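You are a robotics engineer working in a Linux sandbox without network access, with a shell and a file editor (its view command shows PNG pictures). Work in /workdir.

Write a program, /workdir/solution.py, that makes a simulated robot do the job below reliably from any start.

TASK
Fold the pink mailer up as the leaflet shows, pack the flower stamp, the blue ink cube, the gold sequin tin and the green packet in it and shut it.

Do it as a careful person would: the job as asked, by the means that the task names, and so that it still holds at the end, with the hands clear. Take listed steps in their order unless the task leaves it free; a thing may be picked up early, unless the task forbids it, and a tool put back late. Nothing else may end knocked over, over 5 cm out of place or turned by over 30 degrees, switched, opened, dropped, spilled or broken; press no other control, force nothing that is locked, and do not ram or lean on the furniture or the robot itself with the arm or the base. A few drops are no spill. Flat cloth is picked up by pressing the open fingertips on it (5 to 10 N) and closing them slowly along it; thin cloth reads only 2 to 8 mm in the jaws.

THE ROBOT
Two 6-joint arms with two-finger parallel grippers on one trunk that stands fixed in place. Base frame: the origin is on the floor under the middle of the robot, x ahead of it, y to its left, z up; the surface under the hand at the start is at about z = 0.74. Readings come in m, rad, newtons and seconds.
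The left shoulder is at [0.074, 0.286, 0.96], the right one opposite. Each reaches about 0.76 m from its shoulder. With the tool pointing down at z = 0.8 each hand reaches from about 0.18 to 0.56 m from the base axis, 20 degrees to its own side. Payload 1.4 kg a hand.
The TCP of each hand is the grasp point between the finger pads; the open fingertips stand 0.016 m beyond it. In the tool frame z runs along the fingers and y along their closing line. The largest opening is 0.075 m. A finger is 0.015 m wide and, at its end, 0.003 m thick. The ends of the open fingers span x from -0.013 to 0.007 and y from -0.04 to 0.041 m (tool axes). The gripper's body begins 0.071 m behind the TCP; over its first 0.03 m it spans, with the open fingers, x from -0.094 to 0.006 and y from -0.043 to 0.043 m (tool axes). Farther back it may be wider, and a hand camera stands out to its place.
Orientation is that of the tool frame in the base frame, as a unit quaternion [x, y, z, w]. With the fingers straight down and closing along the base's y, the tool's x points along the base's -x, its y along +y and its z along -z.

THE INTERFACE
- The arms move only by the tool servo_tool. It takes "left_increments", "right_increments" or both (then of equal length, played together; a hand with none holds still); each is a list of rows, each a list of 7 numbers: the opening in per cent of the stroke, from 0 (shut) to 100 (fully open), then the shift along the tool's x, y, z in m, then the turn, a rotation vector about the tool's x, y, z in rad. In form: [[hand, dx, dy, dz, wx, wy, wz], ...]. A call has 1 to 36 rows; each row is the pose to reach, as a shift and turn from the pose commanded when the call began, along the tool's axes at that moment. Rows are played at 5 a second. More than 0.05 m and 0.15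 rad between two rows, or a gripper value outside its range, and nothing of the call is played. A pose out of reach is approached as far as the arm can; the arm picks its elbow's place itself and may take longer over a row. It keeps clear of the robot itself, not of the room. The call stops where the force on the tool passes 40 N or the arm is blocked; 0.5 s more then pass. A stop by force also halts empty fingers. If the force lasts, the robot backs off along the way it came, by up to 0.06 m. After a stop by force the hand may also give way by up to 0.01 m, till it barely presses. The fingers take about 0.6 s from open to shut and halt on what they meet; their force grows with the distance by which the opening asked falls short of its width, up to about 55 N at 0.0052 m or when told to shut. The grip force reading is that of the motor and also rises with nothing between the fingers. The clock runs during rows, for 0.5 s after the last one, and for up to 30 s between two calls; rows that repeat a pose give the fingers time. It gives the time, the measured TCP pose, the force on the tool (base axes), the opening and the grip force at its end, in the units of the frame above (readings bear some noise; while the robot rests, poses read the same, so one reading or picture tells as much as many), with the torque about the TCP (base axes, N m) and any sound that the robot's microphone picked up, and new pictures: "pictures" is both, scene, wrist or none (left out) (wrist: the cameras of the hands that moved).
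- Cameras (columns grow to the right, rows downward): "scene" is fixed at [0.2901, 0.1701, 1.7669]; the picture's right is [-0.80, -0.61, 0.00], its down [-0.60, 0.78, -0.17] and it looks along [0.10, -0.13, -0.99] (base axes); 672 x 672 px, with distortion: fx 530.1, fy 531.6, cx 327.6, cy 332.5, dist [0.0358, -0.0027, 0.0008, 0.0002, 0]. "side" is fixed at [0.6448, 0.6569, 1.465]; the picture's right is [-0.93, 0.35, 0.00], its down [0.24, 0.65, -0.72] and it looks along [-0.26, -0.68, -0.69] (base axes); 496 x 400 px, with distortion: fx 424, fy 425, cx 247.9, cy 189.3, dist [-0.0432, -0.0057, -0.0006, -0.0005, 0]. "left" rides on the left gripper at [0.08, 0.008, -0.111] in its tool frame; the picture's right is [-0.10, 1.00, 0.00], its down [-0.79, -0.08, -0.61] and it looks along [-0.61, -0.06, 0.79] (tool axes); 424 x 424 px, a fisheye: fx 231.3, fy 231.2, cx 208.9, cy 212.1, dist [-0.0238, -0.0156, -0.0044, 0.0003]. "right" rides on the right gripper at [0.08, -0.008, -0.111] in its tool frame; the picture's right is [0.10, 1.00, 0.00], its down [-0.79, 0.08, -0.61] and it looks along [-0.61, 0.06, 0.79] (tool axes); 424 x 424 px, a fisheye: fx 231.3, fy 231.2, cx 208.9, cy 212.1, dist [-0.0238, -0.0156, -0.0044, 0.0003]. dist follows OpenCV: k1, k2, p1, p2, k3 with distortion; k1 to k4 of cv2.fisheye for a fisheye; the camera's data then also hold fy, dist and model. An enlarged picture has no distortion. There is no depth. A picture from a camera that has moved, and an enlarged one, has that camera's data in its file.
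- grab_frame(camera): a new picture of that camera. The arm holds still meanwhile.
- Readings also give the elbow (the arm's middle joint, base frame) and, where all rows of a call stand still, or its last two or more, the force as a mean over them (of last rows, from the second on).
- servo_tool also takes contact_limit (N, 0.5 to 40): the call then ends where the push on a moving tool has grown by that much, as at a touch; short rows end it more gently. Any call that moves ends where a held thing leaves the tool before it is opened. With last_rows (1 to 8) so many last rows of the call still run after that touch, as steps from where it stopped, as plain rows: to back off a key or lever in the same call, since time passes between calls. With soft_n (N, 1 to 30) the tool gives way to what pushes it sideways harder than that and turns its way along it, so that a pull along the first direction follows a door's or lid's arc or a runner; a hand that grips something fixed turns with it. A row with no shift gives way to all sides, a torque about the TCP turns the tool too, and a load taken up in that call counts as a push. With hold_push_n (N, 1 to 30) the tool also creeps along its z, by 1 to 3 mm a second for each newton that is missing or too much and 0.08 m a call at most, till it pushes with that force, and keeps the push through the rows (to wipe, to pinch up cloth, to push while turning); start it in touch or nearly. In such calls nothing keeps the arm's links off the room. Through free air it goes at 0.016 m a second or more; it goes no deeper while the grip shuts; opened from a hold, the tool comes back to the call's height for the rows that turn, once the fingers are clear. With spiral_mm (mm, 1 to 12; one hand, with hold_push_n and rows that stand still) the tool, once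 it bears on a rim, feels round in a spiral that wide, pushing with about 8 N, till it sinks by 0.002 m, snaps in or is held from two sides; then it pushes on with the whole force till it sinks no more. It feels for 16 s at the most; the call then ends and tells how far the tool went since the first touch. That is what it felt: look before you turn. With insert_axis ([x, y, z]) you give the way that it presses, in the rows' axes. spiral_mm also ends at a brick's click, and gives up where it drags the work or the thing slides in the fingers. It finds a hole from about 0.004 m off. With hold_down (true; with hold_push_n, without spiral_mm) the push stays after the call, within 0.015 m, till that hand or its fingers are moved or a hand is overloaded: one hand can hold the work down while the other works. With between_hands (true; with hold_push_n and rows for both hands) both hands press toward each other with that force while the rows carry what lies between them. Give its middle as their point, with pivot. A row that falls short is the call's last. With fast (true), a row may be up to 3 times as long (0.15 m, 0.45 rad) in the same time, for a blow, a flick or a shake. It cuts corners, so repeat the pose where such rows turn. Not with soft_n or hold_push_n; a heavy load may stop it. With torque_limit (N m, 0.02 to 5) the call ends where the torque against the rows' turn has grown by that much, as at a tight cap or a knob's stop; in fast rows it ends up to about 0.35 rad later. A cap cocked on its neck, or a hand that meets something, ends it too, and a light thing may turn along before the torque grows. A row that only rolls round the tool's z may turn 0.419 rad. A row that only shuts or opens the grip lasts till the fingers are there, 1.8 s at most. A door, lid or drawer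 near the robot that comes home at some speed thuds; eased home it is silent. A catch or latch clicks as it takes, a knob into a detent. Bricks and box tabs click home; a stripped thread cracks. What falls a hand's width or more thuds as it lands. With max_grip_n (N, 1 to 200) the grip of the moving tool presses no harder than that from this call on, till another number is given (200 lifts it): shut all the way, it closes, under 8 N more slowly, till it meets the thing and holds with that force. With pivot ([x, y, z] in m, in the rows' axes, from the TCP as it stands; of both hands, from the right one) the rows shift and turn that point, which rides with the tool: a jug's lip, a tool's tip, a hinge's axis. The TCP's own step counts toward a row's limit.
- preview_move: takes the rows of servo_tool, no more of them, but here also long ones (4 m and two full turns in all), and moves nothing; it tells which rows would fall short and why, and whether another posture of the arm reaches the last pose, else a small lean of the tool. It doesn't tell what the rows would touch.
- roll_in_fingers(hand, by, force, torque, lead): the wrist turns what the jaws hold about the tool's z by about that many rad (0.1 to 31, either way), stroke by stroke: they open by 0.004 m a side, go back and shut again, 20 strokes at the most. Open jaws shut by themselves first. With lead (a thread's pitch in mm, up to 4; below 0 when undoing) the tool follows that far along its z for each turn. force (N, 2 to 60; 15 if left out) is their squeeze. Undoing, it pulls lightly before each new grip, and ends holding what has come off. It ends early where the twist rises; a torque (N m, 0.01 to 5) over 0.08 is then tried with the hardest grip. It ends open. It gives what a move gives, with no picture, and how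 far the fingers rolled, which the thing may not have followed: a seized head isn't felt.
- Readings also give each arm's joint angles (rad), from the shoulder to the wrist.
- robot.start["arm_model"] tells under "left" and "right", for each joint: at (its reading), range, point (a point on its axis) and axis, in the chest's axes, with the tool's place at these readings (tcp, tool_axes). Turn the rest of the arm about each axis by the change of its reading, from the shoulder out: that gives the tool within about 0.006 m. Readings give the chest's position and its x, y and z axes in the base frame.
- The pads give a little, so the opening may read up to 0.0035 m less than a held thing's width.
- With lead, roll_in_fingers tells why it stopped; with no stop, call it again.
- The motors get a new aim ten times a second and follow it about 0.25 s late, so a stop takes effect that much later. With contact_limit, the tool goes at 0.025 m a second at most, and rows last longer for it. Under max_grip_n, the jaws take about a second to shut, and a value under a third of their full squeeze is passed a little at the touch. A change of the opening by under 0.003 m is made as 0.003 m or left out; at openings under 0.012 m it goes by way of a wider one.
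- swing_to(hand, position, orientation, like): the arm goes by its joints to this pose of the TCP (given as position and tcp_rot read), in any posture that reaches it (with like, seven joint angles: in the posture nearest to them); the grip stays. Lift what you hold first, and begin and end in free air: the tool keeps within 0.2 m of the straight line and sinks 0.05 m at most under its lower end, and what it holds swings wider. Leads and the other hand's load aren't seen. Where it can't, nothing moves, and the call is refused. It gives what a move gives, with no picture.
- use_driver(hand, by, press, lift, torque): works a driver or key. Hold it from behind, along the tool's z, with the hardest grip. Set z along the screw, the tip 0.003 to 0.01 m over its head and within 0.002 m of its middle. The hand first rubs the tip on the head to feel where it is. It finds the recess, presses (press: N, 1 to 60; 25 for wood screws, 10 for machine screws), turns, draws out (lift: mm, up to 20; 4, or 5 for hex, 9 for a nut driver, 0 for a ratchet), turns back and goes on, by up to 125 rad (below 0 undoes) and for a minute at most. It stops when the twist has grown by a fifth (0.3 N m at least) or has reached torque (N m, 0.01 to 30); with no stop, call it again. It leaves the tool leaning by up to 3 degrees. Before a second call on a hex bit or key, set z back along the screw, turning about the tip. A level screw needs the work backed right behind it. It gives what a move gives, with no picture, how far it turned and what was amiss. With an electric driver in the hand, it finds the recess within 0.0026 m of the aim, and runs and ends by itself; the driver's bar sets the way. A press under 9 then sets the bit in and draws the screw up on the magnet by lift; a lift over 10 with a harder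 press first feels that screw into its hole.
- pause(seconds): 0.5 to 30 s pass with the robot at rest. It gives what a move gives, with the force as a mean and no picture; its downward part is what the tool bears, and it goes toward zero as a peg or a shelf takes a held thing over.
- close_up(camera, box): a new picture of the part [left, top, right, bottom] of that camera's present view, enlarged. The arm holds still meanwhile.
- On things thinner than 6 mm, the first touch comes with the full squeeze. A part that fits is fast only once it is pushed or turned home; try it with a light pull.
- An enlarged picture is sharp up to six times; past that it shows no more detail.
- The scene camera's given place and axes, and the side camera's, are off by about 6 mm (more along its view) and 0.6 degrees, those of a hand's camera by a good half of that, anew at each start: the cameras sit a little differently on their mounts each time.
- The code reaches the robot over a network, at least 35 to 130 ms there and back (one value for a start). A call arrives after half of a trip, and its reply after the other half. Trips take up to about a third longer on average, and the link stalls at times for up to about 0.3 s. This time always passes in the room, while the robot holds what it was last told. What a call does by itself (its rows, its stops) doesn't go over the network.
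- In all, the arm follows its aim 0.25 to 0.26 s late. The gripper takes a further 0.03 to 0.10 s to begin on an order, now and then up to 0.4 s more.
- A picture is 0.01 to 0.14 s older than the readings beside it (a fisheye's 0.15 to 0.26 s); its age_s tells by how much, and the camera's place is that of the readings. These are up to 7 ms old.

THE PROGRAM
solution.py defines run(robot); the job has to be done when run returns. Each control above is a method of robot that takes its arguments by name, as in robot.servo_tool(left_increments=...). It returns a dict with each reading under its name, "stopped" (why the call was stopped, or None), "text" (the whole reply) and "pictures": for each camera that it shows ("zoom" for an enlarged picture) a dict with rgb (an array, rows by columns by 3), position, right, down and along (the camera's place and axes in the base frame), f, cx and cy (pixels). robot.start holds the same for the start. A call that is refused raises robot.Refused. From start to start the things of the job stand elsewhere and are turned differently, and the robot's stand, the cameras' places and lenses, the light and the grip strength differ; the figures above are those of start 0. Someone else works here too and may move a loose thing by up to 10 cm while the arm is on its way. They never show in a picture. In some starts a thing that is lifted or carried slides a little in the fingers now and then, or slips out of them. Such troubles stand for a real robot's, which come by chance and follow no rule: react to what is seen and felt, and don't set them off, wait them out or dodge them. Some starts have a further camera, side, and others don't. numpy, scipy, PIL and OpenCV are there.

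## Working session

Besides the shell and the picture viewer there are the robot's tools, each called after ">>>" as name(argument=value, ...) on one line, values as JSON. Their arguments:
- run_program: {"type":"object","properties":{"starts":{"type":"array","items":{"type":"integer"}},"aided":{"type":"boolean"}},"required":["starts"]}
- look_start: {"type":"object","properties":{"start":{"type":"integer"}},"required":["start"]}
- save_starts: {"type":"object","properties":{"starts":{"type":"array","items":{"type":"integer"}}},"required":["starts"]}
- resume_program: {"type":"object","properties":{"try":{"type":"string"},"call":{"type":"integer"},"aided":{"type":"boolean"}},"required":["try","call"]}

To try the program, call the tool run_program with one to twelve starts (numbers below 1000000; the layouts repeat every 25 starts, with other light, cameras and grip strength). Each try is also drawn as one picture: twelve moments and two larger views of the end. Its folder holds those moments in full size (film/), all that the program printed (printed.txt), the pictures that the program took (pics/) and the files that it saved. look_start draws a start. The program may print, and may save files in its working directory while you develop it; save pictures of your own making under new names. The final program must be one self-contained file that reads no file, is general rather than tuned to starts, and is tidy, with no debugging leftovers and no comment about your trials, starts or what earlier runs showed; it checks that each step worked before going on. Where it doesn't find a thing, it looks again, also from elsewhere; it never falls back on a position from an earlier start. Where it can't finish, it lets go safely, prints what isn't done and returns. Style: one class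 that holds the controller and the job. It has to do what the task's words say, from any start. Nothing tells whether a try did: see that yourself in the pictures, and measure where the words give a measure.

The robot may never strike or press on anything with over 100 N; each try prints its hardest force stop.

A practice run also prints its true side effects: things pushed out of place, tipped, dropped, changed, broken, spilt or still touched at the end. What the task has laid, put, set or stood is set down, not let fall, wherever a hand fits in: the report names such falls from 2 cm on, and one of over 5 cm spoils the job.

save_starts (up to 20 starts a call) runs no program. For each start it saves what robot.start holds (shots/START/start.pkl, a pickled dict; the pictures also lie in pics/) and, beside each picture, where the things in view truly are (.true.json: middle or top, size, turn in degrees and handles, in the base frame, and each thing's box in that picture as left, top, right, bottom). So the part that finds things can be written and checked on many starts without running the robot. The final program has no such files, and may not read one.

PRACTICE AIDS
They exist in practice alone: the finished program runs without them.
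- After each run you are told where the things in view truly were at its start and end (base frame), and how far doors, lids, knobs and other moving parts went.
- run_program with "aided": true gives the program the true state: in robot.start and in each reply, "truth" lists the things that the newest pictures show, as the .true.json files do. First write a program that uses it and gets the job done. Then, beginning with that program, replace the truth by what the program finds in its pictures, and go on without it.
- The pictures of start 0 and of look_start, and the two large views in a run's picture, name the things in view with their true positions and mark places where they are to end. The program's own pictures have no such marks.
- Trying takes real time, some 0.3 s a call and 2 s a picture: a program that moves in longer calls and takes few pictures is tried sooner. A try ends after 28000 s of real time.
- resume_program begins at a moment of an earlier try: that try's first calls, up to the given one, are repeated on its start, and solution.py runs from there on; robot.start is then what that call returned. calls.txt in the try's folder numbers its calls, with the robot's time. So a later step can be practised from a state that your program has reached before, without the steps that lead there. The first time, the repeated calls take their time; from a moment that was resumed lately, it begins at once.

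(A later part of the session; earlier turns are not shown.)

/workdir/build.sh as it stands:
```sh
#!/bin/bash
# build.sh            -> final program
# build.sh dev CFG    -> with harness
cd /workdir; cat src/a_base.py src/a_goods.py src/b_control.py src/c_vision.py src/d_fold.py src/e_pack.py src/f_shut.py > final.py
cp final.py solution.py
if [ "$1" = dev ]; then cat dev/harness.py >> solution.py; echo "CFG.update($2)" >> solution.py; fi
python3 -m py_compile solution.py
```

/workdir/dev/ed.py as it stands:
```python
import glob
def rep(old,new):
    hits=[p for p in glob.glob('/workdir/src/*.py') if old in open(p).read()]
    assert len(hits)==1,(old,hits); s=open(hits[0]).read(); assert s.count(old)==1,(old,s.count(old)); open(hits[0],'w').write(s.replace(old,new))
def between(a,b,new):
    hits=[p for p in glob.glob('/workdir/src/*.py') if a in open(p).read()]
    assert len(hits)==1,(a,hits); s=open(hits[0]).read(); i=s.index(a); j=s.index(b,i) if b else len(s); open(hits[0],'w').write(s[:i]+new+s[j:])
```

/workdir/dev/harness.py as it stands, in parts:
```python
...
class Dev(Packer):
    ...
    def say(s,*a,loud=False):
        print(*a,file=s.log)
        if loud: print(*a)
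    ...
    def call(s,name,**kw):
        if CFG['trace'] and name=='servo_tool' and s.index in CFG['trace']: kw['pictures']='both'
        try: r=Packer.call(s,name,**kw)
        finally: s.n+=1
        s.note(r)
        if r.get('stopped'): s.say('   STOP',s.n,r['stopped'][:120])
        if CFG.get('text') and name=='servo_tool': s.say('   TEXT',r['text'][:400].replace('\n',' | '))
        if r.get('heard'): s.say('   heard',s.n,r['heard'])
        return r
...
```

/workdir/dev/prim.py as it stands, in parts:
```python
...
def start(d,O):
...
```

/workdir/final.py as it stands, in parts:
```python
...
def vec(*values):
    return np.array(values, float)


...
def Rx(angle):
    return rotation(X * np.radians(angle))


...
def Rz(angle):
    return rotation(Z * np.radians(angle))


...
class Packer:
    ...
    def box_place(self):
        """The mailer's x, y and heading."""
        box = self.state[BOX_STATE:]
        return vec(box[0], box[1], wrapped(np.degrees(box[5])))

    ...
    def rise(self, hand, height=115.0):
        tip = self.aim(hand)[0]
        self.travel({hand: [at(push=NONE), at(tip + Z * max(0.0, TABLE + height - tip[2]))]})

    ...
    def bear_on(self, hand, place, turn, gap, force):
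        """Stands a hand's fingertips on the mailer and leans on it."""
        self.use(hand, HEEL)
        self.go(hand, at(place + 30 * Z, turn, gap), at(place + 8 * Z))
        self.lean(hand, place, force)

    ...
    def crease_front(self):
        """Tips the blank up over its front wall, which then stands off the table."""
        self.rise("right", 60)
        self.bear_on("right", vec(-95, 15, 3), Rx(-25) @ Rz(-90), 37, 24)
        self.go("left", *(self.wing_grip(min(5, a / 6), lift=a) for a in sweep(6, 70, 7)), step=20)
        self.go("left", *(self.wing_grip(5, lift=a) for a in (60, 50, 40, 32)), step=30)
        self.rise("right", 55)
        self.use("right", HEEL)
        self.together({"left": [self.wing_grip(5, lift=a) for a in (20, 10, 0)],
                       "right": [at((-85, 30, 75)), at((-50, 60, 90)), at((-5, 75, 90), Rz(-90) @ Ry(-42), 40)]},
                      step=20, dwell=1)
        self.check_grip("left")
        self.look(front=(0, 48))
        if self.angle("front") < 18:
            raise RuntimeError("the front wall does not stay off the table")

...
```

>>> resume_program(try="135_start5022", call=66)

```text
start 5022: the program ran to its end; ended at 83 s after 0 calls; force stops 0; side effects: swap box left dust is still touched; picture: runs/136_start5022/film.png
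truly, at the start (base frame, m): pink mailer middle [0.279, 0.158, 0.741], turned -56.0 degrees; flower stamp middle [0.436, -0.4, 0.757], turned -6.0 degrees; pink mailer inside top [0.282, 0.16, 0.743], turned -56.0 degrees; blue ink cube middle [0.451, -0.329, 0.757], turned -20.0 degrees; gold sequin tin middle [0.466, -0.256, 0.757], turned -12.0 degrees; green packet middle [0.481, -0.185, 0.757], turned -8.0 degrees; pink mailer right front ear middle [0.271, 0.005, 0.741], turned to -0.0 degrees (shut 90.0, open 0.0); pink mailer right outer wall middle [0.352, 0.05, 0.741], turned to 0.0 degrees (shut 90.0, open 0.0); pink mailer front wall middle [0.202, 0.106, 0.741], turned to 0.0 degrees (shut 90.0, open 0.0); swap goods board middle [0.458, -0.293, 0.744], turned -12.0 degrees; pink mailer right wall top middle [0.371, 0.021, 0.741], turned to 0.0 degrees (shut 90.0, open 0.0); pink mailer right inner wall middle [0.39, -0.007, 0.741], turned to 0.0 degrees (shut 90.0, open 0.0); pink mailer right back ear middle [0.423, 0.108, 0.741], turned to 0.0 degrees (shut 90.0, open 0.0); pink mailer back wall middle [0.356, 0.21, 0.741], turned to -0.0 degrees (shut 90.0, open 0.0); pink mailer left front ear middle [0.134, 0.208, 0.741], turned to -0.0 degrees (shut 90.0, open 0.0); pink mailer left outer wall middle [0.206, 0.266, 0.741], turned to 0.0 degrees (shut 90.0, open 0.0)
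truly, at the end (base frame, m): pink mailer middle [0.317, 0.152, 0.742], turned -68.0 degrees; flower stamp middle [0.436, -0.4, 0.757], turned -6.0 degrees; pink mailer inside top [0.321, 0.153, 0.743], turned -68.0 degrees; blue ink cube middle [0.451, -0.329, 0.757], turned -20.0 degrees; gold sequin tin middle [0.466, -0.256, 0.757], turned -12.0 degrees; green packet middle [0.481, -0.185, 0.757], turned -8.0 degrees; pink mailer left lid wing middle [0.449, 0.319, 0.756], turned to 39.2 degrees (shut 90.0, open 0.0); pink mailer front wall middle [0.231, 0.117, 0.742], turned to 0.0 degrees (shut 90.0, open 0.0); pink mailer right front ear middle [0.279, 0.004, 0.742], turned to 0.0 degrees (shut 90.0, open 0.0); pink mailer left back ear middle [0.356, 0.3, 0.742], turned to 0.1 degrees (shut 90.0, open 0.0); pink mailer lid middle [0.488, 0.222, 0.742], turned to 0.0 degrees (shut 90.0, open 0.0); pink mailer left front ear middle [0.186, 0.23, 0.742], turned to 0.0 degrees (shut 90.0, open 0.0); pink mailer tuck flap middle [0.569, 0.255, 0.742], turned to 0.0 degrees (shut 90.0, open 0.0); pink mailer right outer wall middle [0.367, 0.032, 0.742], turned to 0.0 degrees (shut 90.0, open 0.0); pink mailer back wall middle [0.404, 0.187, 0.742], turned to -0.0 degrees (shut 90.0, open 0.0); pink mailer right wall top middle [0.38, -0.001, 0.742], turned to -0.0 degrees (shut 90.0, open 0.0)
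truly, parts that move: pink mailer right front ear turns from 90 (shut) to 0 (open) degrees: -0 at the start, -0 to -0 on the way, 0 at the end; pink mailer right outer wall turns from 90 (shut) to 0 (open) degrees: 0 at the start, 0 to 0 on the way, 0 at the end; pink mailer front wall turns from 90 (shut) to 0 (open) degrees: 0 at the start, 0 to 0 on the way, 0 at the end; pink mailer right wall top turns from 90 (shut) to 0 (open) degrees: 0 at the start, 0 to 0 on the way, -0 at the end; pink mailer right inner wall turns from 90 (shut) to 0 (open) degrees: 0 at the start, 0 to 0 on the way, -0 at the end; pink mailer right back ear turns from 90 (shut) to 0 (open) degrees: 0 at the start, -0.1 to 0.2 on the way, 0.2 at the end; pink mailer back wall turns from 90 (shut) to 0 (open) degrees: -0 at the start, -0.1 to -0 on the way, -0 at the end; pink mailer left front ear turns from 90 (shut) to 0 (open) degrees: -0 at the start, -0 to -0 on the way, 0 at the end
t: 82.7
left_position: [0.4577, 0.3374, 0.7678]
left_tcp_rot: [-0.232, 0.874, -0.399, 0.153]
left_contact_force: [-0.4, -0.9, 0.1]
left_torque: [-0.04, -0.03, 0.0]
left_finger_gap: 0.0027
left_grasp_force: 14.3
left_joint angles: [-0.429, 0.824, 0.0, 1.845, 0.239, 0.71, 0.197]
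left_elbow: [0.2539, 0.389, 1.1398]
right_position: [0.2276, 0.108, 0.7747]
right_tcp_rot: [0.806, -0.546, -0.185, -0.138]
right_contact_force: [1.4, 0.4, 1.4]
right_torque: [0.0, -0.03, -0.05]
right_finger_gap: 0.0371
right_grasp_force: 0.1
right_joint angles: [1.127, 0.686, 0.0, 1.77, 0.342, 1.25, -0.766]
right_elbow: [0.14, -0.131, 1.1641]
right joints allow a turn about the tool's z of: [2.967, 0.0]
chest position: [0.0, -0.0001, 0.9598]
chest axes: [[1.0, 0.0, 0.0], [0.0, 1.0, 0.0], [0.0, 0.0, 1.0]]
```

```bash
cd /workdir && ./build.sh && wc -l solution.py
```

```text
1912 solution.py
```

```bash
cd /workdir && sed -n 80,140p dev/harness.py; ./build.sh dev "stop=4,retry=False,text=True,loud=False"
```

```text
        if not CFG['retry']: raise Done
        Packer.let_go(s)
    def run(s):
        steps=s.steps()
        try:
            while s.index<len(steps):
                d={k:v for k,v in s.__dict__.items() if k not in('robot','log','shots')}; d['reading']={k:v for k,v in s.reading.items() if k not in('pictures','truth')}
                pickle.dump(d,open(f'state_{s.index}.pkl','wb'))
                s.say(f'== {s.index} {steps[s.index][0]} @{s.n} t={s.reading["t"]} real={time.time()-s.t0:.0f}',loud=CFG.get('loud',True))
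                if s.index==CFG['stop']: break
                if not s.attempt(*steps[s.index]): print('GAVE UP at',s.index); break
                if s.index==0: s.say('  ',{k:v.tolist() for k,v in s.places.items()},s.box_place(),s.true_box(),loud=CFG.get('loud',True))
                s.index+=1
            if s.index==len(steps): print('ALL DONE')
        except Done: pass
def run(robot): Dev(robot).run()
```

>>> run_program(starts=[5022], aided=true)

```text
start 5022: the program ran to its end; ended at 83 s after 67 calls; force stops 0; side effects: swap box front is still touched; swap box left dust is still touched; picture: runs/137_start5022/film.png
truly, at the start (base frame, m): pink mailer middle [0.279, 0.158, 0.741], turned -56.0 degrees; flower stamp middle [0.436, -0.4, 0.757], turned -6.0 degrees; pink mailer inside top [0.282, 0.16, 0.743], turned -56.0 degrees; blue ink cube middle [0.451, -0.329, 0.757], turned -20.0 degrees; gold sequin tin middle [0.466, -0.256, 0.757], turned -12.0 degrees; green packet middle [0.481, -0.185, 0.757], turned -8.0 degrees; pink mailer right front ear middle [0.271, 0.005, 0.741], turned to -0.0 degrees (shut 90.0, open 0.0); pink mailer right outer wall middle [0.352, 0.05, 0.741], turned to 0.0 degrees (shut 90.0, open 0.0); pink mailer front wall middle [0.202, 0.106, 0.741], turned to 0.0 degrees (shut 90.0, open 0.0); swap goods board middle [0.458, -0.293, 0.744], turned -12.0 degrees; pink mailer right wall top middle [0.371, 0.021, 0.741], turned to 0.0 degrees (shut 90.0, open 0.0); pink mailer right inner wall middle [0.39, -0.007, 0.741], turned to 0.0 degrees (shut 90.0, open 0.0); pink mailer right back ear middle [0.423, 0.108, 0.741], turned to 0.0 degrees (shut 90.0, open 0.0); pink mailer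 back wall middle [0.356, 0.21, 0.741], turned to -0.0 degrees (shut 90.0, open 0.0); pink mailer left front ear middle [0.134, 0.208, 0.741], turned to -0.0 degrees (shut 90.0, open 0.0); pink mailer left outer wall middle [0.206, 0.266, 0.741], turned to 0.0 degrees (shut 90.0, open 0.0)
truly, at the end (base frame, m): pink mailer middle [0.318, 0.148, 0.742], turned -67.0 degrees; flower stamp middle [0.436, -0.4, 0.757], turned -6.0 degrees; pink mailer inside top [0.322, 0.15, 0.743], turned -67.0 degrees; blue ink cube middle [0.451, -0.329, 0.757], turned -20.0 degrees; gold sequin tin middle [0.466, -0.256, 0.757], turned -12.0 degrees; green packet middle [0.481, -0.185, 0.757], turned -8.0 degrees; pink mailer left lid wing middle [0.449, 0.317, 0.756], turned to 39.3 degrees (shut 90.0, open 0.0); pink mailer front wall middle [0.233, 0.112, 0.741], turned to -0.0 degrees (shut 90.0, open 0.0); pink mailer right front ear middle [0.281, 0.0, 0.742], turned to 0.0 degrees (shut 90.0, open 0.0); pink mailer left back ear middle [0.356, 0.296, 0.742], turned to 0.1 degrees (shut 90.0, open 0.0); pink mailer lid middle [0.488, 0.219, 0.742], turned to 0.0 degrees (shut 90.0, open 0.0); pink mailer left front ear middle [0.186, 0.226, 0.742], turned to 0.0 degrees (shut 90.0, open 0.0); pink mailer tuck flap middle [0.569, 0.253, 0.742], turned to 0.0 degrees (shut 90.0, open 0.0); pink mailer right outer wall middle [0.368, 0.028, 0.742], turned to 0.0 degrees (shut 90.0, open 0.0); pink mailer back wall middle [0.404, 0.184, 0.742], turned to -0.0 degrees (shut 90.0, open 0.0); pink mailer right wall top middle [0.382, -0.004, 0.742], turned to 0.0 degrees (shut 90.0, open 0.0)
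truly, parts that move: pink mailer right front ear turns from 90 (shut) to 0 (open) degrees: -0 at the start, -0 to -0 on the way, 0 at the end; pink mailer right outer wall turns from 90 (shut) to 0 (open) degrees: 0 at the start, 0 to 0 on the way, 0 at the end; pink mailer front wall turns from 90 (shut) to 0 (open) degrees: 0 at the start, 0 to 0 on the way, -0 at the end; pink mailer right wall top turns from 90 (shut) to 0 (open) degrees: 0 at the start, 0 to 0 on the way, 0 at the end; pink mailer right inner wall turns from 90 (shut) to 0 (open) degrees: 0 at the start, 0 to 0 on the way, 0 at the end; pink mailer right back ear turns from 90 (shut) to 0 (open) degrees: 0 at the start, -0.1 to 0.1 on the way, 0.1 at the end; pink mailer back wall turns from 90 (shut) to 0 (open) degrees: -0 at the start, -0.1 to -0 on the way, -0 at the end; pink mailer left front ear turns from 90 (shut) to 0 (open) degrees: -0 at the start, -0 to -0 on the way, 0 at the end
Trouble with the back wall: a pose was out of reach.
```

```bash
cd /workdir && grep -n "flat\b\|'flat'" runs/137_start5022/log.txt | head -3; tail -22 runs/137_start5022/log.txt | cut -c1-460; for r in runs/134_* runs/121_* runs/118_*; do grep -h "'flat'" $r/log.txt | sed -E "s/'pack.*//" ; grep -h "bear_on r" $r/log.txt | sed -n 2p | cut -c1-200; done 2>/dev/null | head -80
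```

```text
17:   {'fold': [410.0, 140.0, 7.0], 'flat': [325.0, 140.0, 20.0], 'pack': [405.0, 60.0, 8.0]} [277.  157.1  33.9] [279. 158.  34.   0.]
#63 t=75.0 take_flat_wing l tip=[203.3 120.1  29.1] err=[-0.7 -0.2 -0.1] rot=0.3 F=[-0.7  0.4  0.2] gap=8.2 G=0 q=[-24  47 107  13  41  12]
   TEXT t: 76.8 | left_position: [0.457, 0.3338, 0.7673] | left_tcp_rot: [-0.236, 0.874, -0.398, 0.151] | left_contact_force: [-0.4, 1.4, 0.5] | left_mean force: [-0.77, 0.36, 0.75] | left_torque: [-0.01, -0.05, -0.05] | left_finger_gap: 0.0027 | left_grasp_force: 14.4 | left_joint angles: [-0.421, 0.817, 0.0, 1.861, 0.223, 0.717, 0.216] | left_elbow: [0.2539, 0.387, 1.141] | right_position: [0.4615, 0.159, 0.7592] | right_tcp
#64 t=76.8 pinch l tip=[203.4 120.5  27.9] err=[-0.6  0.1 -1.2] rot=0.3 F=[0.2 1.4 0.5] gap=2.7 G=14 q=[-24  47 107  13  41  12]
   TEXT t: 78.7 | left_position: [0.457, 0.3337, 0.7675] | left_tcp_rot: [-0.236, 0.873, -0.399, 0.151] | left_contact_force: [-0.1, -0.4, 0.8] | left_torque: [-0.01, -0.03, 0.01] | left_finger_gap: 0.0027 | left_grasp_force: 14.4 | left_joint angles: [-0.421, 0.817, 0.0, 1.861, 0.225, 0.716, 0.216] | left_elbow: [0.2539, 0.387, 1.141] | right_position: [0.4673, 0.1646, 0.8233] | right_tcp_rot: [-0.377, 0.866, 0.138, 0.298] | 
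#65 t=78.7 rise r tip=[150.3 -50.4  58. ] err=[-0.   0.4 -2. ] rot=0.1 F=[ 0.   1.4 -0.7] gap=75.1 G=0 q=[49 63 51 28 90  2]
   TEXT t: 81.7 | left_position: [0.457, 0.3337, 0.7674] | left_tcp_rot: [-0.236, 0.873, -0.399, 0.151] | left_contact_force: [-0.9, -1.0, 0.1] | left_torque: [-0.03, -0.06, 0.03] | left_finger_gap: 0.0027 | left_grasp_force: 13.9 | left_joint angles: [-0.421, 0.817, 0.0, 1.861, 0.223, 0.716, 0.216] | left_elbow: [0.2539, 0.387, 1.141] | right_position: [0.2285, 0.1032, 0.7737] | right_tcp_rot: [0.806, -0.545, -0.184, -0.136
#66 t=81.7 bear_on r tip=[-94.8 -15.   11.7] err=[ 0.2 -0.   0.7] rot=0.5 F=[-1.6 -1.3  0.7] gap=37.1 G=0 q=[ 64  39 102  19  72 -45]
   TEXT t: 83.0 | left_position: [0.4571, 0.3337, 0.7674] | left_tcp_rot: [-0.236, 0.873, -0.399, 0.151] | left_contact_force: [-0.5, 0.6, -0.3] | left_torque: [-0.04, -0.04, -0.06] | left_finger_gap: 0.0027 | left_grasp_force: 14.5 | left_joint angles: [-0.421, 0.817, 0.0, 1.861, 0.223, 0.716, 0.216] | left_elbow: [0.2539, 0.387, 1.141] | right_position: [0.2283, 0.1034, 0.7661] | right_tcp_rot: [0.807, -0.544, -0.185, -0.1
#67 t=83.0 lean r tip=[-95.5 -15.2   4.3] err=[0. 0. 0.] rot=0.0 F=[ 0.9 -0.3 10.9] gap=37.1 G=0 q=[ 64  40 103  18  71 -45]
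^^^^^^^^^^^^^^^^^^^^^^^^^^^^^^^^^^^^^^^^^^^^^^^^^^^^^^^^^^^^^^^^^^^^^^^^^^^^^^^^^^^^^^^^^^^^^^^^^^
  File "solution.py", line 1949, in travel
    try: Packer.travel(s,ways,**kw)
         ~~~~~~~~~~~~~^^^^^^^^^^^^^
  File "solution.py", line 705, in travel
    self.play({hand: poses + poses[-1:] * dwell for hand, (poses, _) in plans.items()},
    ~~~~~~~~~^^^^^^^^^^^^^^^^^^^^^^^^^^^^^^^^^^^^^^^^^^^^^^^^^^^^^^^^^^^^^^^^^^^^^^^^^^
              {} if grip is None else {"max_grip_n": grip})
              ^^^^^^^^^^^^^^^^^^^^^^^^^^^^^^^^^^^^^^^^^^^^^
  File "solution.py", line 696, in play
    raise RuntimeError(reply["stopped"] or "a pose was out of reach")
RuntimeError: a pose was out of reach

   {'fold': [410.0, 120.0, 10.0], 'flat': [375.0, 190.0, 4.0], 
#72 t=94.7 bear_on r tip=[-95.4 -16.7  12. ] err=[-0.4 -1.7  1. ] rot=0.3 F=[-0.6 -1.   0.2] gap=37.1 G=0 q=[ 62  55  74  34  77 -25]
   {'fold': [400.0, 160.0, 7.0], 'flat': [365.0, 160.0, 8.0], 
#73 t=93.9 bear_on r tip=[-94.  -14.9  12.5] err=[1.  0.1 1.5] rot=0.4 F=[ 0.6  0.7 -0.3] gap=37.1 G=0 q=[ 63  47  87  20  78 -35]
   {'fold': [410.0, 170.0, 7.0], 'flat': [375.0, 170.0, 8.0], 
#73 t=99.4 bear_on r tip=[-93.3 -13.8  13.2] err=[1.7 1.2 2.2] rot=0.3 F=[-0.3  0.   1. ] gap=36.9 G=0 q=[ 63  50  80  21  78 -30]
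   {'fold': [400.0, 190.0, 10.0], 'flat': [375.0, 180.0, 4.0], 
#66 t=90.0 bear_on r tip=[-95.2 -15.4  13.2] err=[-0.2 -0.4  2.2] rot=0.3 F=[ 0.   1.2 -0.6] gap=37.1 G=0 q=[ 63  54  74  31  78 -24]
   {'fold': [410.0, 120.0, 7.0], 'flat': [375.0, 120.0, 4.0], 
#72 t=91.2 bear_on r tip=[-94.7 -15.2  11.1] err=[ 0.3 -0.2  0.1] rot=0.4 F=[-0.7 -0.2  0.2] gap=37.4 G=0 q=[ 58  42  99  19  73 -33]
   {'fold': [410.0, 170.0, 7.0], 'flat': [365.0, 170.0, 8.0], 
#72 t=95.5 bear_on r tip=[-94.  -13.3  12.8] err=[1.  1.7 1.8] rot=0.3 F=[-0.5  0.6  1.1] gap=37.0 G=0 q=[ 61  51  80  28  73 -38]
   {'fold': [410.0, 120.0, 7.0], 'flat': [365.0, 120.0, 8.0], 
#86 t=111.3 bear_on r tip=[-95.5 -14.6  12.3] err=[-0.5  0.4  1.3] rot=0.3 F=[-0.8 -0.3  0.2] gap=37.1 G=0 q=[ 58  43  96  23  73 -37]
   {'fold': [400.0, 190.0, 7.0], 'flat': [325.0, 120.0, 12.0], 
#91 t=127.8 bear_on r tip=[-94.5 -15.2  12.9] err=[ 0.5 -0.2  1.9] rot=0.2 F=[-0.9 -1.   1.2] gap=37.1 G=0 q=[ 63  38 104  18  72 -39]
   {'fold': [405.0, 120.0, 7.0], 'flat': [335.0, 130.0, 16.0], 
#72 t=95.2 bear_on r tip=[-94.3 -15.2  11.9] err=[ 0.7 -0.2  0.9] rot=0.2 F=[0.5 0.  0.4] gap=36.8 G=0 q=[ 61  40 100  23  73 -43]
   {'fold': [405.0, 190.0, 10.0], 'flat': [325.0, 190.0, 8.0], 
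#92 t=130.1 bear_on r tip=[-93.3 -15.2  11. ] err=[ 1.7 -0.2  0. ] rot=0.5 F=[-0.8 -0.8  1. ] gap=37.0 G=0 q=[ 66  44  92  18  73 -32]
   {'fold': [410.0, 180.0, 7.0], 'flat': [365.0, 180.0, 4.0], 
#66 t=85.7 bear_on r tip=[-93.4 -13.8  14.5] err=[1.6 1.2 3.5] rot=0.2 F=[-0.  -0.3  0.4] gap=37.0 G=0 q=[ 60  53  77  34  78 -36]
   {'fold': [410.0, 140.0, 10.0], 'flat': [365.0, 150.0, 16.0], 
#73 t=100.6 bear_on r tip=[-95.3 -15.6  12.8] err=[-0.3 -0.6  1.8] rot=0.1 F=[0.9 0.3 0.3] gap=36.8 G=0 q=[ 62  45  90  23  71 -41]
   {'fold': [410.0, 120.0, 10.0], 'flat': [365.0, 120.0, 8.0], 
#72 t=94.5 bear_on r tip=[-94.7 -15.2  10.7] err=[ 0.3 -0.2 -0.3] rot=0.1 F=[ 1.9  1.8 -0.1] gap=37.0 G=0 q=[ 60  43  97  23  76 -26]
   {'fold': [410.0, 120.0, 7.0], 'flat': [355.0, 130.0, 12.0], 
#72 t=96.6 bear_on r tip=[-94.5 -14.1  11.5] err=[0.5 0.9 0.5] rot=0.2 F=[-0.4 -1.7  0.6] gap=36.5 G=0 q=[ 63  42  98  17  77 -34]
   {'fold': [410.0, 180.0, 7.0], 'flat': [365.0, 180.0, 8.0], 
#73 t=97.8 bear_on r tip=[-94.9 -13.5  13.5] err=[0.1 1.5 2.5] rot=0.3 F=[-0.9 -1.6  0.8] gap=37.2 G=0 q=[ 63  49  83  23  78 -34]
   {'fold': [410.0, 190.0, 7.0], 'flat': [375.0, 190.0, 4.0], 
#73 t=95.3 bear_on r tip=[-94.2 -14.4  13.5] err=[0.8 0.6 2.5] rot=0.4 F=[ 0.   2.2 -0.2] gap=36.7 G=0 q=[ 65  54  74  23  81 -22]
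   {'fold': [400.0, 190.0, 10.0], 'flat': [365.0, 190.0, 4.0], 
#72 t=98.2 bear_on r tip=[-94.8 -15.4  11.7] err=[ 0.2 -0.4  0.7] rot=0.2 F=[ 0.4 -0.5  0.2] gap=37.0 G=0 q=[ 63  55  74  31  78 -24]
   {'fold': [410.0, 120.0, 7.0], 'flat': [375.0, 120.0, 4.0], 
#73 t=99.0 bear_on r tip=[-94.3 -15.1  11.4] err=[ 0.7 -0.1  0.4] rot=0.2 F=[-2.  -1.   0.3] gap=36.9 G=0 q=[ 55  40 100  20  72 -38]
   {'fold': [410.0, 120.0, 7.0], 'flat': [365.0, 120.0, 8.0], 
#72 t=97.5 bear_on r tip=[-95.4 -16.4  11.5] err=[-0.4 -1.4  0.5] rot=0.2 F=[-0.  -0.   0.2] gap=36.9 G=0 q=[ 59  44  95  23  75 -37]
   {'fold': [405.0, 180.0, 7.0], 'flat': [375.0, 190.0, 4.0], 
#87 t=109.2 bear_on r tip=[-93.9 -14.8  12.2] err=[1.1 0.2 1.2] rot=0.5 F=[-0.3  1.4  0.2] gap=36.9 G=0 q=[ 59  53  77  33  78 -36]
   {'fold': [405.0, 140.0, 7.0], 'flat': [355.0, 150.0, 20.0], 
#72 t=100.1 bear_on r tip=[-96.1 -16.6  13.6] err=[-1.1 -1.6  2.6] rot=0.3 F=[0.7 0.4 0.9] gap=36.5 G=0 q=[ 62  44  92  24  70 -46]
   {'fold': [410.0, 140.0, 7.0], 'flat': [335.0, 150.0, 16.0], 
#72 t=92.9 bear_on r tip=[-93.2 -17.4   9.5] err=[ 1.8 -2.4 -1.5] rot=0.2 F=[-0.3  0.1  1.5] gap=36.8 G=0 q=[ 65  42  98  20  73 -40]
   {'fold': [410.0, 120.0, 7.0], 'flat': [365.0, 120.0, 8.0], 
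#72 t=98.1 bear_on r tip=[-95.3 -13.   12.1] err=[-0.3  2.   1.1] rot=0.2 F=[-0.3 -0.3  0.6] gap=37.1 G=0 q=[ 60  45  92  23  75 -37]
   {'fold': [410.0, 120.0, 7.0], 'flat': [365.0, 120.0, 8.0], 
#73 t=99.3 bear_on r tip=[-94.3 -15.2  12.4] err=[ 0.7 -0.2  1.4] rot=0.2 F=[ 0.4  0.5 -0.1] gap=36.5 G=0 q=[ 61  42  97  19  77 -33]
   {'fold': [410.0, 180.0, 7.0], 'flat': [365.0, 180.0, 8.0], 
#86 t=108.9 bear_on r tip=[-96.2 -13.9  12.4] err=[-1.2  1.1  1.4] rot=0.2 F=[0.7 0.4 0.3] gap=37.0 q=[ 62  52  78  29  76 -33]
   {'fold': [410.0, 120.0, 7.0], 'flat': [365.0, 120.0, 4.0], 
#72 t=93.2 bear_on r tip=[-94.  -16.5  12.7] err=[ 1.  -1.6  1.7] rot=0.2 F=[ 0.6 -0.1  1.9] gap=36.7 q=[ 57  42  97  25  76 -38]
   {'fold': [400.0, 190.0, 7.0], 'flat': [345.0, 120.0, 12.0], 
#91 t=130.3 bear_on r tip=[-93.6 -16.5  10.1] err=[ 1.4 -1.5 -0.9] rot=0.3 F=[-0.7  0.4  0.1] gap=36.4 q=[ 60  40 101  20  72 -42]
   {'fold': [410.0, 120.0, 7.0], 'flat': [365.0, 120.0, 8.0], 
#72 t=99.4 bear_on r tip=[-93.  -14.6  12.3] err=[2.  0.4 1.3] rot=0.4 F=[-1.3 -1.4  0.4] gap=37.2 q=[ 58  41  99  21  73 -40]
   {'fold': [405.0, 120.0, 7.0], 'flat': [345.0, 120.0, 20.0], 
#72 t=101.4 bear_on r tip=[-91.9 -14.1  11.4] err=[3.1 0.9 0.4] rot=0.4 F=[ 0.6 -0.   0.3] gap=36.9 q=[ 59  40 100  25  72 -49]
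   {'fold': [410.0, 120.0, 7.0], 'flat': [345.0, 120.0, 20.0], 
#72 t=97.3 bear_on r tip=[-95.3 -14.3  12. ] err=[-0.4  0.7  1. ] rot=0.4 F=[-0.7 -0.8  0.5] gap=37.0 q=[ 60  41 100  23  72 -45]
   {'fold': [410.0, 120.0, 7.0], 'flat': [355.0, 120.0, 20.0], 
#72 t=92.8 bear_on r tip=[-94.8 -15.3  11.9] err=[ 0.2 -0.3  0.9] rot=0.2 F=[-0.6  0.6 -0.2] gap=37.0 q=[ 59  43  96  26  73 -47]
   {'fold': [410.0, 180.0, 10.0], 'flat': [335.0, 180.0, 12.0], 
#89 t=125.4 bear_on r tip=[-96.9 -15.5  12. ] err=[-1.9 -0.6  1. ] rot=0.2 F=[-1.5 -1.   0.7] gap=36.6 q=[ 65  43  96  19  72 -37]
   {'fold': [410.0, 120.0, 7.0], 'flat': [375.0, 120.0, 4.0], 
#72 t=96.3 bear_on r tip=[-93.1 -15.8  14.1] err=[ 1.9 -0.8  3.1] rot=0.2 F=[-1.3 -1.2  0.4] gap=37.1 q=[ 56  42  97  21  74 -36]
   {'fold': [405.0, 180.0, 7.0], 'flat': [365.0, 190.0, 4.0], 
#66 t=89.6 bear_on r tip=[-94.1 -15.3  12.1] err=[ 0.9 -0.3  1.1] rot=0.3 F=[-1.6  0.1  0.6] gap=37.5 q=[ 61  54  75  34  78 -36]
   {'fold': [410.0, 170.0, 7.0], 'flat': [365.0, 170.0, 8.0], 
#72 t=92.7 bear_on r tip=[-94.9 -14.8   9.8] err=[ 0.1  0.2 -1.2] rot=0.3 F=[-0.7 -2.   0.7] gap=36.9 q=[ 61  50  81  27  73 -40]
   {'fold': [410.0, 120.0, 7.0], 'flat': [365.0, 130.0, 12.0], 
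#85 t=106.6 bear_on r tip=[-95.3 -15.4  12.2] err=[-0.3 -0.4  1.2] rot=0.3 F=[ 0.2 -0.5  0.3] gap=37.4 q=[ 59  43  95  24  72 -43]
```

```bash
cd /workdir && cat > solution.py <<'E'
import numpy as np
from scipy.spatial.transform import Rotation as R
def run(robot):
    t=robot.start["text"]; print(t[t.index("right_elbow"):][:900])
    A=R.from_quat(robot.start["right_tcp_rot"]).as_matrix()
    def tr(name,sh,rv):
        r=robot.preview_move(right_increments=[[50,*(A.T@np.array(sh)/1000),*(A.T@np.radians(rv))]])
        print(name,sh,rv,'->',r["text"][:330].replace("\n"," | "))
    for sh,rv in [((0,0,-5),(0,0,0)),((0,0,-15),(0,0,0)),((10,0,-15),(0,0,0)),((20,0,-15),(0,0,0)),((0,0,-15),(0,0,10)),((0,0,-15),(0,0,-10)),((0,0,-15),(0,0,-20)),((0,0,-15),(0,8,0)),((0,0,-15),(0,-8,0)),((0,20,-15),(0,0,0)),((0,-20,-15),(0,0,0)),((0,0,-15),(8,0,0)),((0,0,-15),(-8,0,0))]:
        tr('',sh,rv)
E
```

```text
(no output)
```

>>> resume_program(try="137_start5022", call=67)

```text
start 5022: the program ran to its end; ended at 84 s after 13 calls; force stops 0; side effects: swap box front is still touched; swap box left dust is still touched; picture: runs/138_start5022/film.png
truly, at the start (base frame, m): pink mailer middle [0.279, 0.158, 0.741], turned -56.0 degrees; flower stamp middle [0.436, -0.4, 0.757], turned -6.0 degrees; pink mailer inside top [0.282, 0.16, 0.743], turned -56.0 degrees; blue ink cube middle [0.451, -0.329, 0.757], turned -20.0 degrees; gold sequin tin middle [0.466, -0.256, 0.757], turned -12.0 degrees; green packet middle [0.481, -0.185, 0.757], turned -8.0 degrees; pink mailer right front ear middle [0.271, 0.005, 0.741], turned to -0.0 degrees (shut 90.0, open 0.0); pink mailer right outer wall middle [0.352, 0.05, 0.741], turned to 0.0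 degrees (shut 90.0, open 0.0); pink mailer front wall middle [0.202, 0.106, 0.741], turned to 0.0 degrees (shut 90.0, open 0.0); swap goods board middle [0.458, -0.293, 0.744], turned -12.0 degrees; pink mailer right wall top middle [0.371, 0.021, 0.741], turned to 0.0 degrees (shut 90.0, open 0.0); pink mailer right inner wall middle [0.39, -0.007, 0.741], turned to 0.0 degrees (shut 90.0, open 0.0); pink mailer right back ear middle [0.423, 0.108, 0.741], turned to 0.0 degrees (shut 90.0, open 0.0); pink mailer back wall middle [0.356, 0.21, 0.741], turned to -0.0 degrees (shut 90.0, open 0.0); pink mailer left front ear middle [0.134, 0.208, 0.741], turned to -0.0 degrees (shut 90.0, open 0.0); pink mailer left outer wall middle [0.206, 0.266, 0.741], turned to 0.0 degrees (shut 90.0, open 0.0)
truly, at the end (base frame, m): pink mailer middle [0.318, 0.148, 0.741], turned -67.0 degrees; flower stamp middle [0.436, -0.4, 0.757], turned -6.0 degrees; pink mailer inside top [0.322, 0.15, 0.743], turned -67.0 degrees; blue ink cube middle [0.451, -0.329, 0.757], turned -20.0 degrees; gold sequin tin middle [0.466, -0.256, 0.757], turned -12.0 degrees; green packet middle [0.481, -0.185, 0.757], turned -8.0 degrees; pink mailer left lid wing middle [0.449, 0.317, 0.756], turned to 39.3 degrees (shut 90.0, open 0.0); pink mailer front wall middle [0.233, 0.112, 0.741], turned to -0.0 degrees (shut 90.0, open 0.0); pink mailer right front ear middle [0.281, 0.0, 0.742], turned to 0.0 degrees (shut 90.0, open 0.0); pink mailer left back ear middle [0.356, 0.296, 0.742], turned to 0.1 degrees (shut 90.0, open 0.0); pink mailer lid middle [0.488, 0.219, 0.741], turned to 0.0 degrees (shut 90.0, open 0.0); pink mailer left front ear middle [0.186, 0.226, 0.742], turned to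 0.0 degrees (shut 90.0, open 0.0); pink mailer tuck flap middle [0.569, 0.253, 0.742], turned to 0.0 degrees (shut 90.0, open 0.0); pink mailer right outer wall middle [0.368, 0.028, 0.742], turned to 0.0 degrees (shut 90.0, open 0.0); pink mailer back wall middle [0.404, 0.184, 0.741], turned to -0.0 degrees (shut 90.0, open 0.0); pink mailer right wall top middle [0.382, -0.004, 0.742], turned to 0.0 degrees (shut 90.0, open 0.0)
truly, parts that move: pink mailer right front ear turns from 90 (shut) to 0 (open) degrees: -0 at the start, -0 to -0 on the way, 0 at the end; pink mailer right outer wall turns from 90 (shut) to 0 (open) degrees: 0 at the start, 0 to 0 on the way, 0 at the end; pink mailer front wall turns from 90 (shut) to 0 (open) degrees: 0 at the start, 0 to 0 on the way, -0 at the end; pink mailer right wall top turns from 90 (shut) to 0 (open) degrees: 0 at the start, 0 to 0 on the way, 0 at the end; pink mailer right inner wall turns from 90 (shut) to 0 (open) degrees: 0 at the start, 0 to 0 on the way, 0 at the end; pink mailer right back ear turns from 90 (shut) to 0 (open) degrees: 0 at the start, -0.1 to 0.1 on the way, 0.1 at the end; pink mailer back wall turns from 90 (shut) to 0 (open) degrees: -0 at the start, -0.1 to -0 on the way, -0 at the end; pink mailer left front ear turns from 90 (shut) to 0 (open) degrees: -0 at the start, -0 to -0 on the way, 0 at the end
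right_elbow: [0.142, -0.129, 1.1621]
right hand out of reach, approached as far as the arm can: row 4 (row 4: the arm would meet the robot's body; short by 0.007 m and 0.017 rad)
right joints allow a turn about the tool's z of: [1.222, 0.0]
chest position: [0.0, -0.0001, 0.9598]
chest axes: [[1.0, 0.0, 0.0001], [0.0, 1.0, 0.0], [-0.0001, 0.0, 1.0]]
 (0, 0, -5) (0, 0, 0) -> every row is in reach
 (0, 0, -15) (0, 0, 0) -> every row is in reach
 (10, 0, -15) (0, 0, 0) -> every row is in reach
 (20, 0, -15) (0, 0, 0) -> every row is in reach
 (0, 0, -15) (0, 0, 10) -> right hand would fall short: row 1 (row 1: the arm would meet the robot's body; short by 0.015 m and 0.175 rad; no clear posture reaches the last pose from here; it does with the tool turned by [-0.122, 0.192, 0.122] rad about the base axes)
 (0, 0, -15) (0, 0, -10) -> every row is in reach
 (0, 0, -15) (0, 0, -20) -> every row is in reach
 (0, 0, -15) (0, 8, 0) -> every row is in reach
 (0, 0, -15) (0, -8, 0) -> right hand would fall short: row 1 (row 1: the arm would meet the robot's body; short by 0.015 m and 0.14 rad; no clear posture reaches the last pose from here; it does with the tool turned by [-0.105, 0.227, 0.105] rad about the base axes)
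 (0, 20, -15) (0, 0, 0) -> right hand would fall short: row 1 (row 1: the arm would meet the robot's body; short by 0.018 m and 0.0 rad; another posture of the arm reaches the last pose)
 (0, -20, -15) (0, 0, 0) -> every row is in reach
 (0, 0, -15) (8, 0, 0) -> every row is in reach
 (0, 0, -15) (-8, 0, 0) -> right hand would fall short: row 1 (row 1: the arm would meet the robot's body; short by 0.006 m and 0.07 rad; no clear posture reaches the last pose from here; it does with the tool turned by [-0.227, 0.087, 0.07] rad about the base axes)
```

```bash
cd /workdir && ./build.sh
```

```text
(no output)
```

```bash
cd /workdir && python3 - <<'E'
exec(open('/workdir/dev/ed.py').read())
rep('''        self.rise("right", 60)
        self.bear_on("right", vec(-95, 15, 3), Rx(-25) @ Rz(-90), 37, 24)
''','''        from_trunk = np.clip(self.box_place()[2] - 6, 0, 20)
        self.rise("right", 60)
        self.bear_on("right", vec(-95, 15 + from_trunk / 3, 3), Rz(from_trunk) @ Rx(-25) @ Rz(-90), 37, 24)
''')
E
python3 - <<'E'
s=open('/workdir/dev/harness.py').read()
if 'REACH' not in s:
    s=s.replace("""        if r.get('heard'):""","""        if 'out of reach' in r.get('text',''): s.say('   REACH',s.n,[l for l in r['text'].split('\\n') if 'out of reach' in l],loud=True)
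        if r.get('heard'):""",1)
    open('/workdir/dev/harness.py','w').write(s)
E
./build.sh dev "loud=False"
```

```text
(no output)
```

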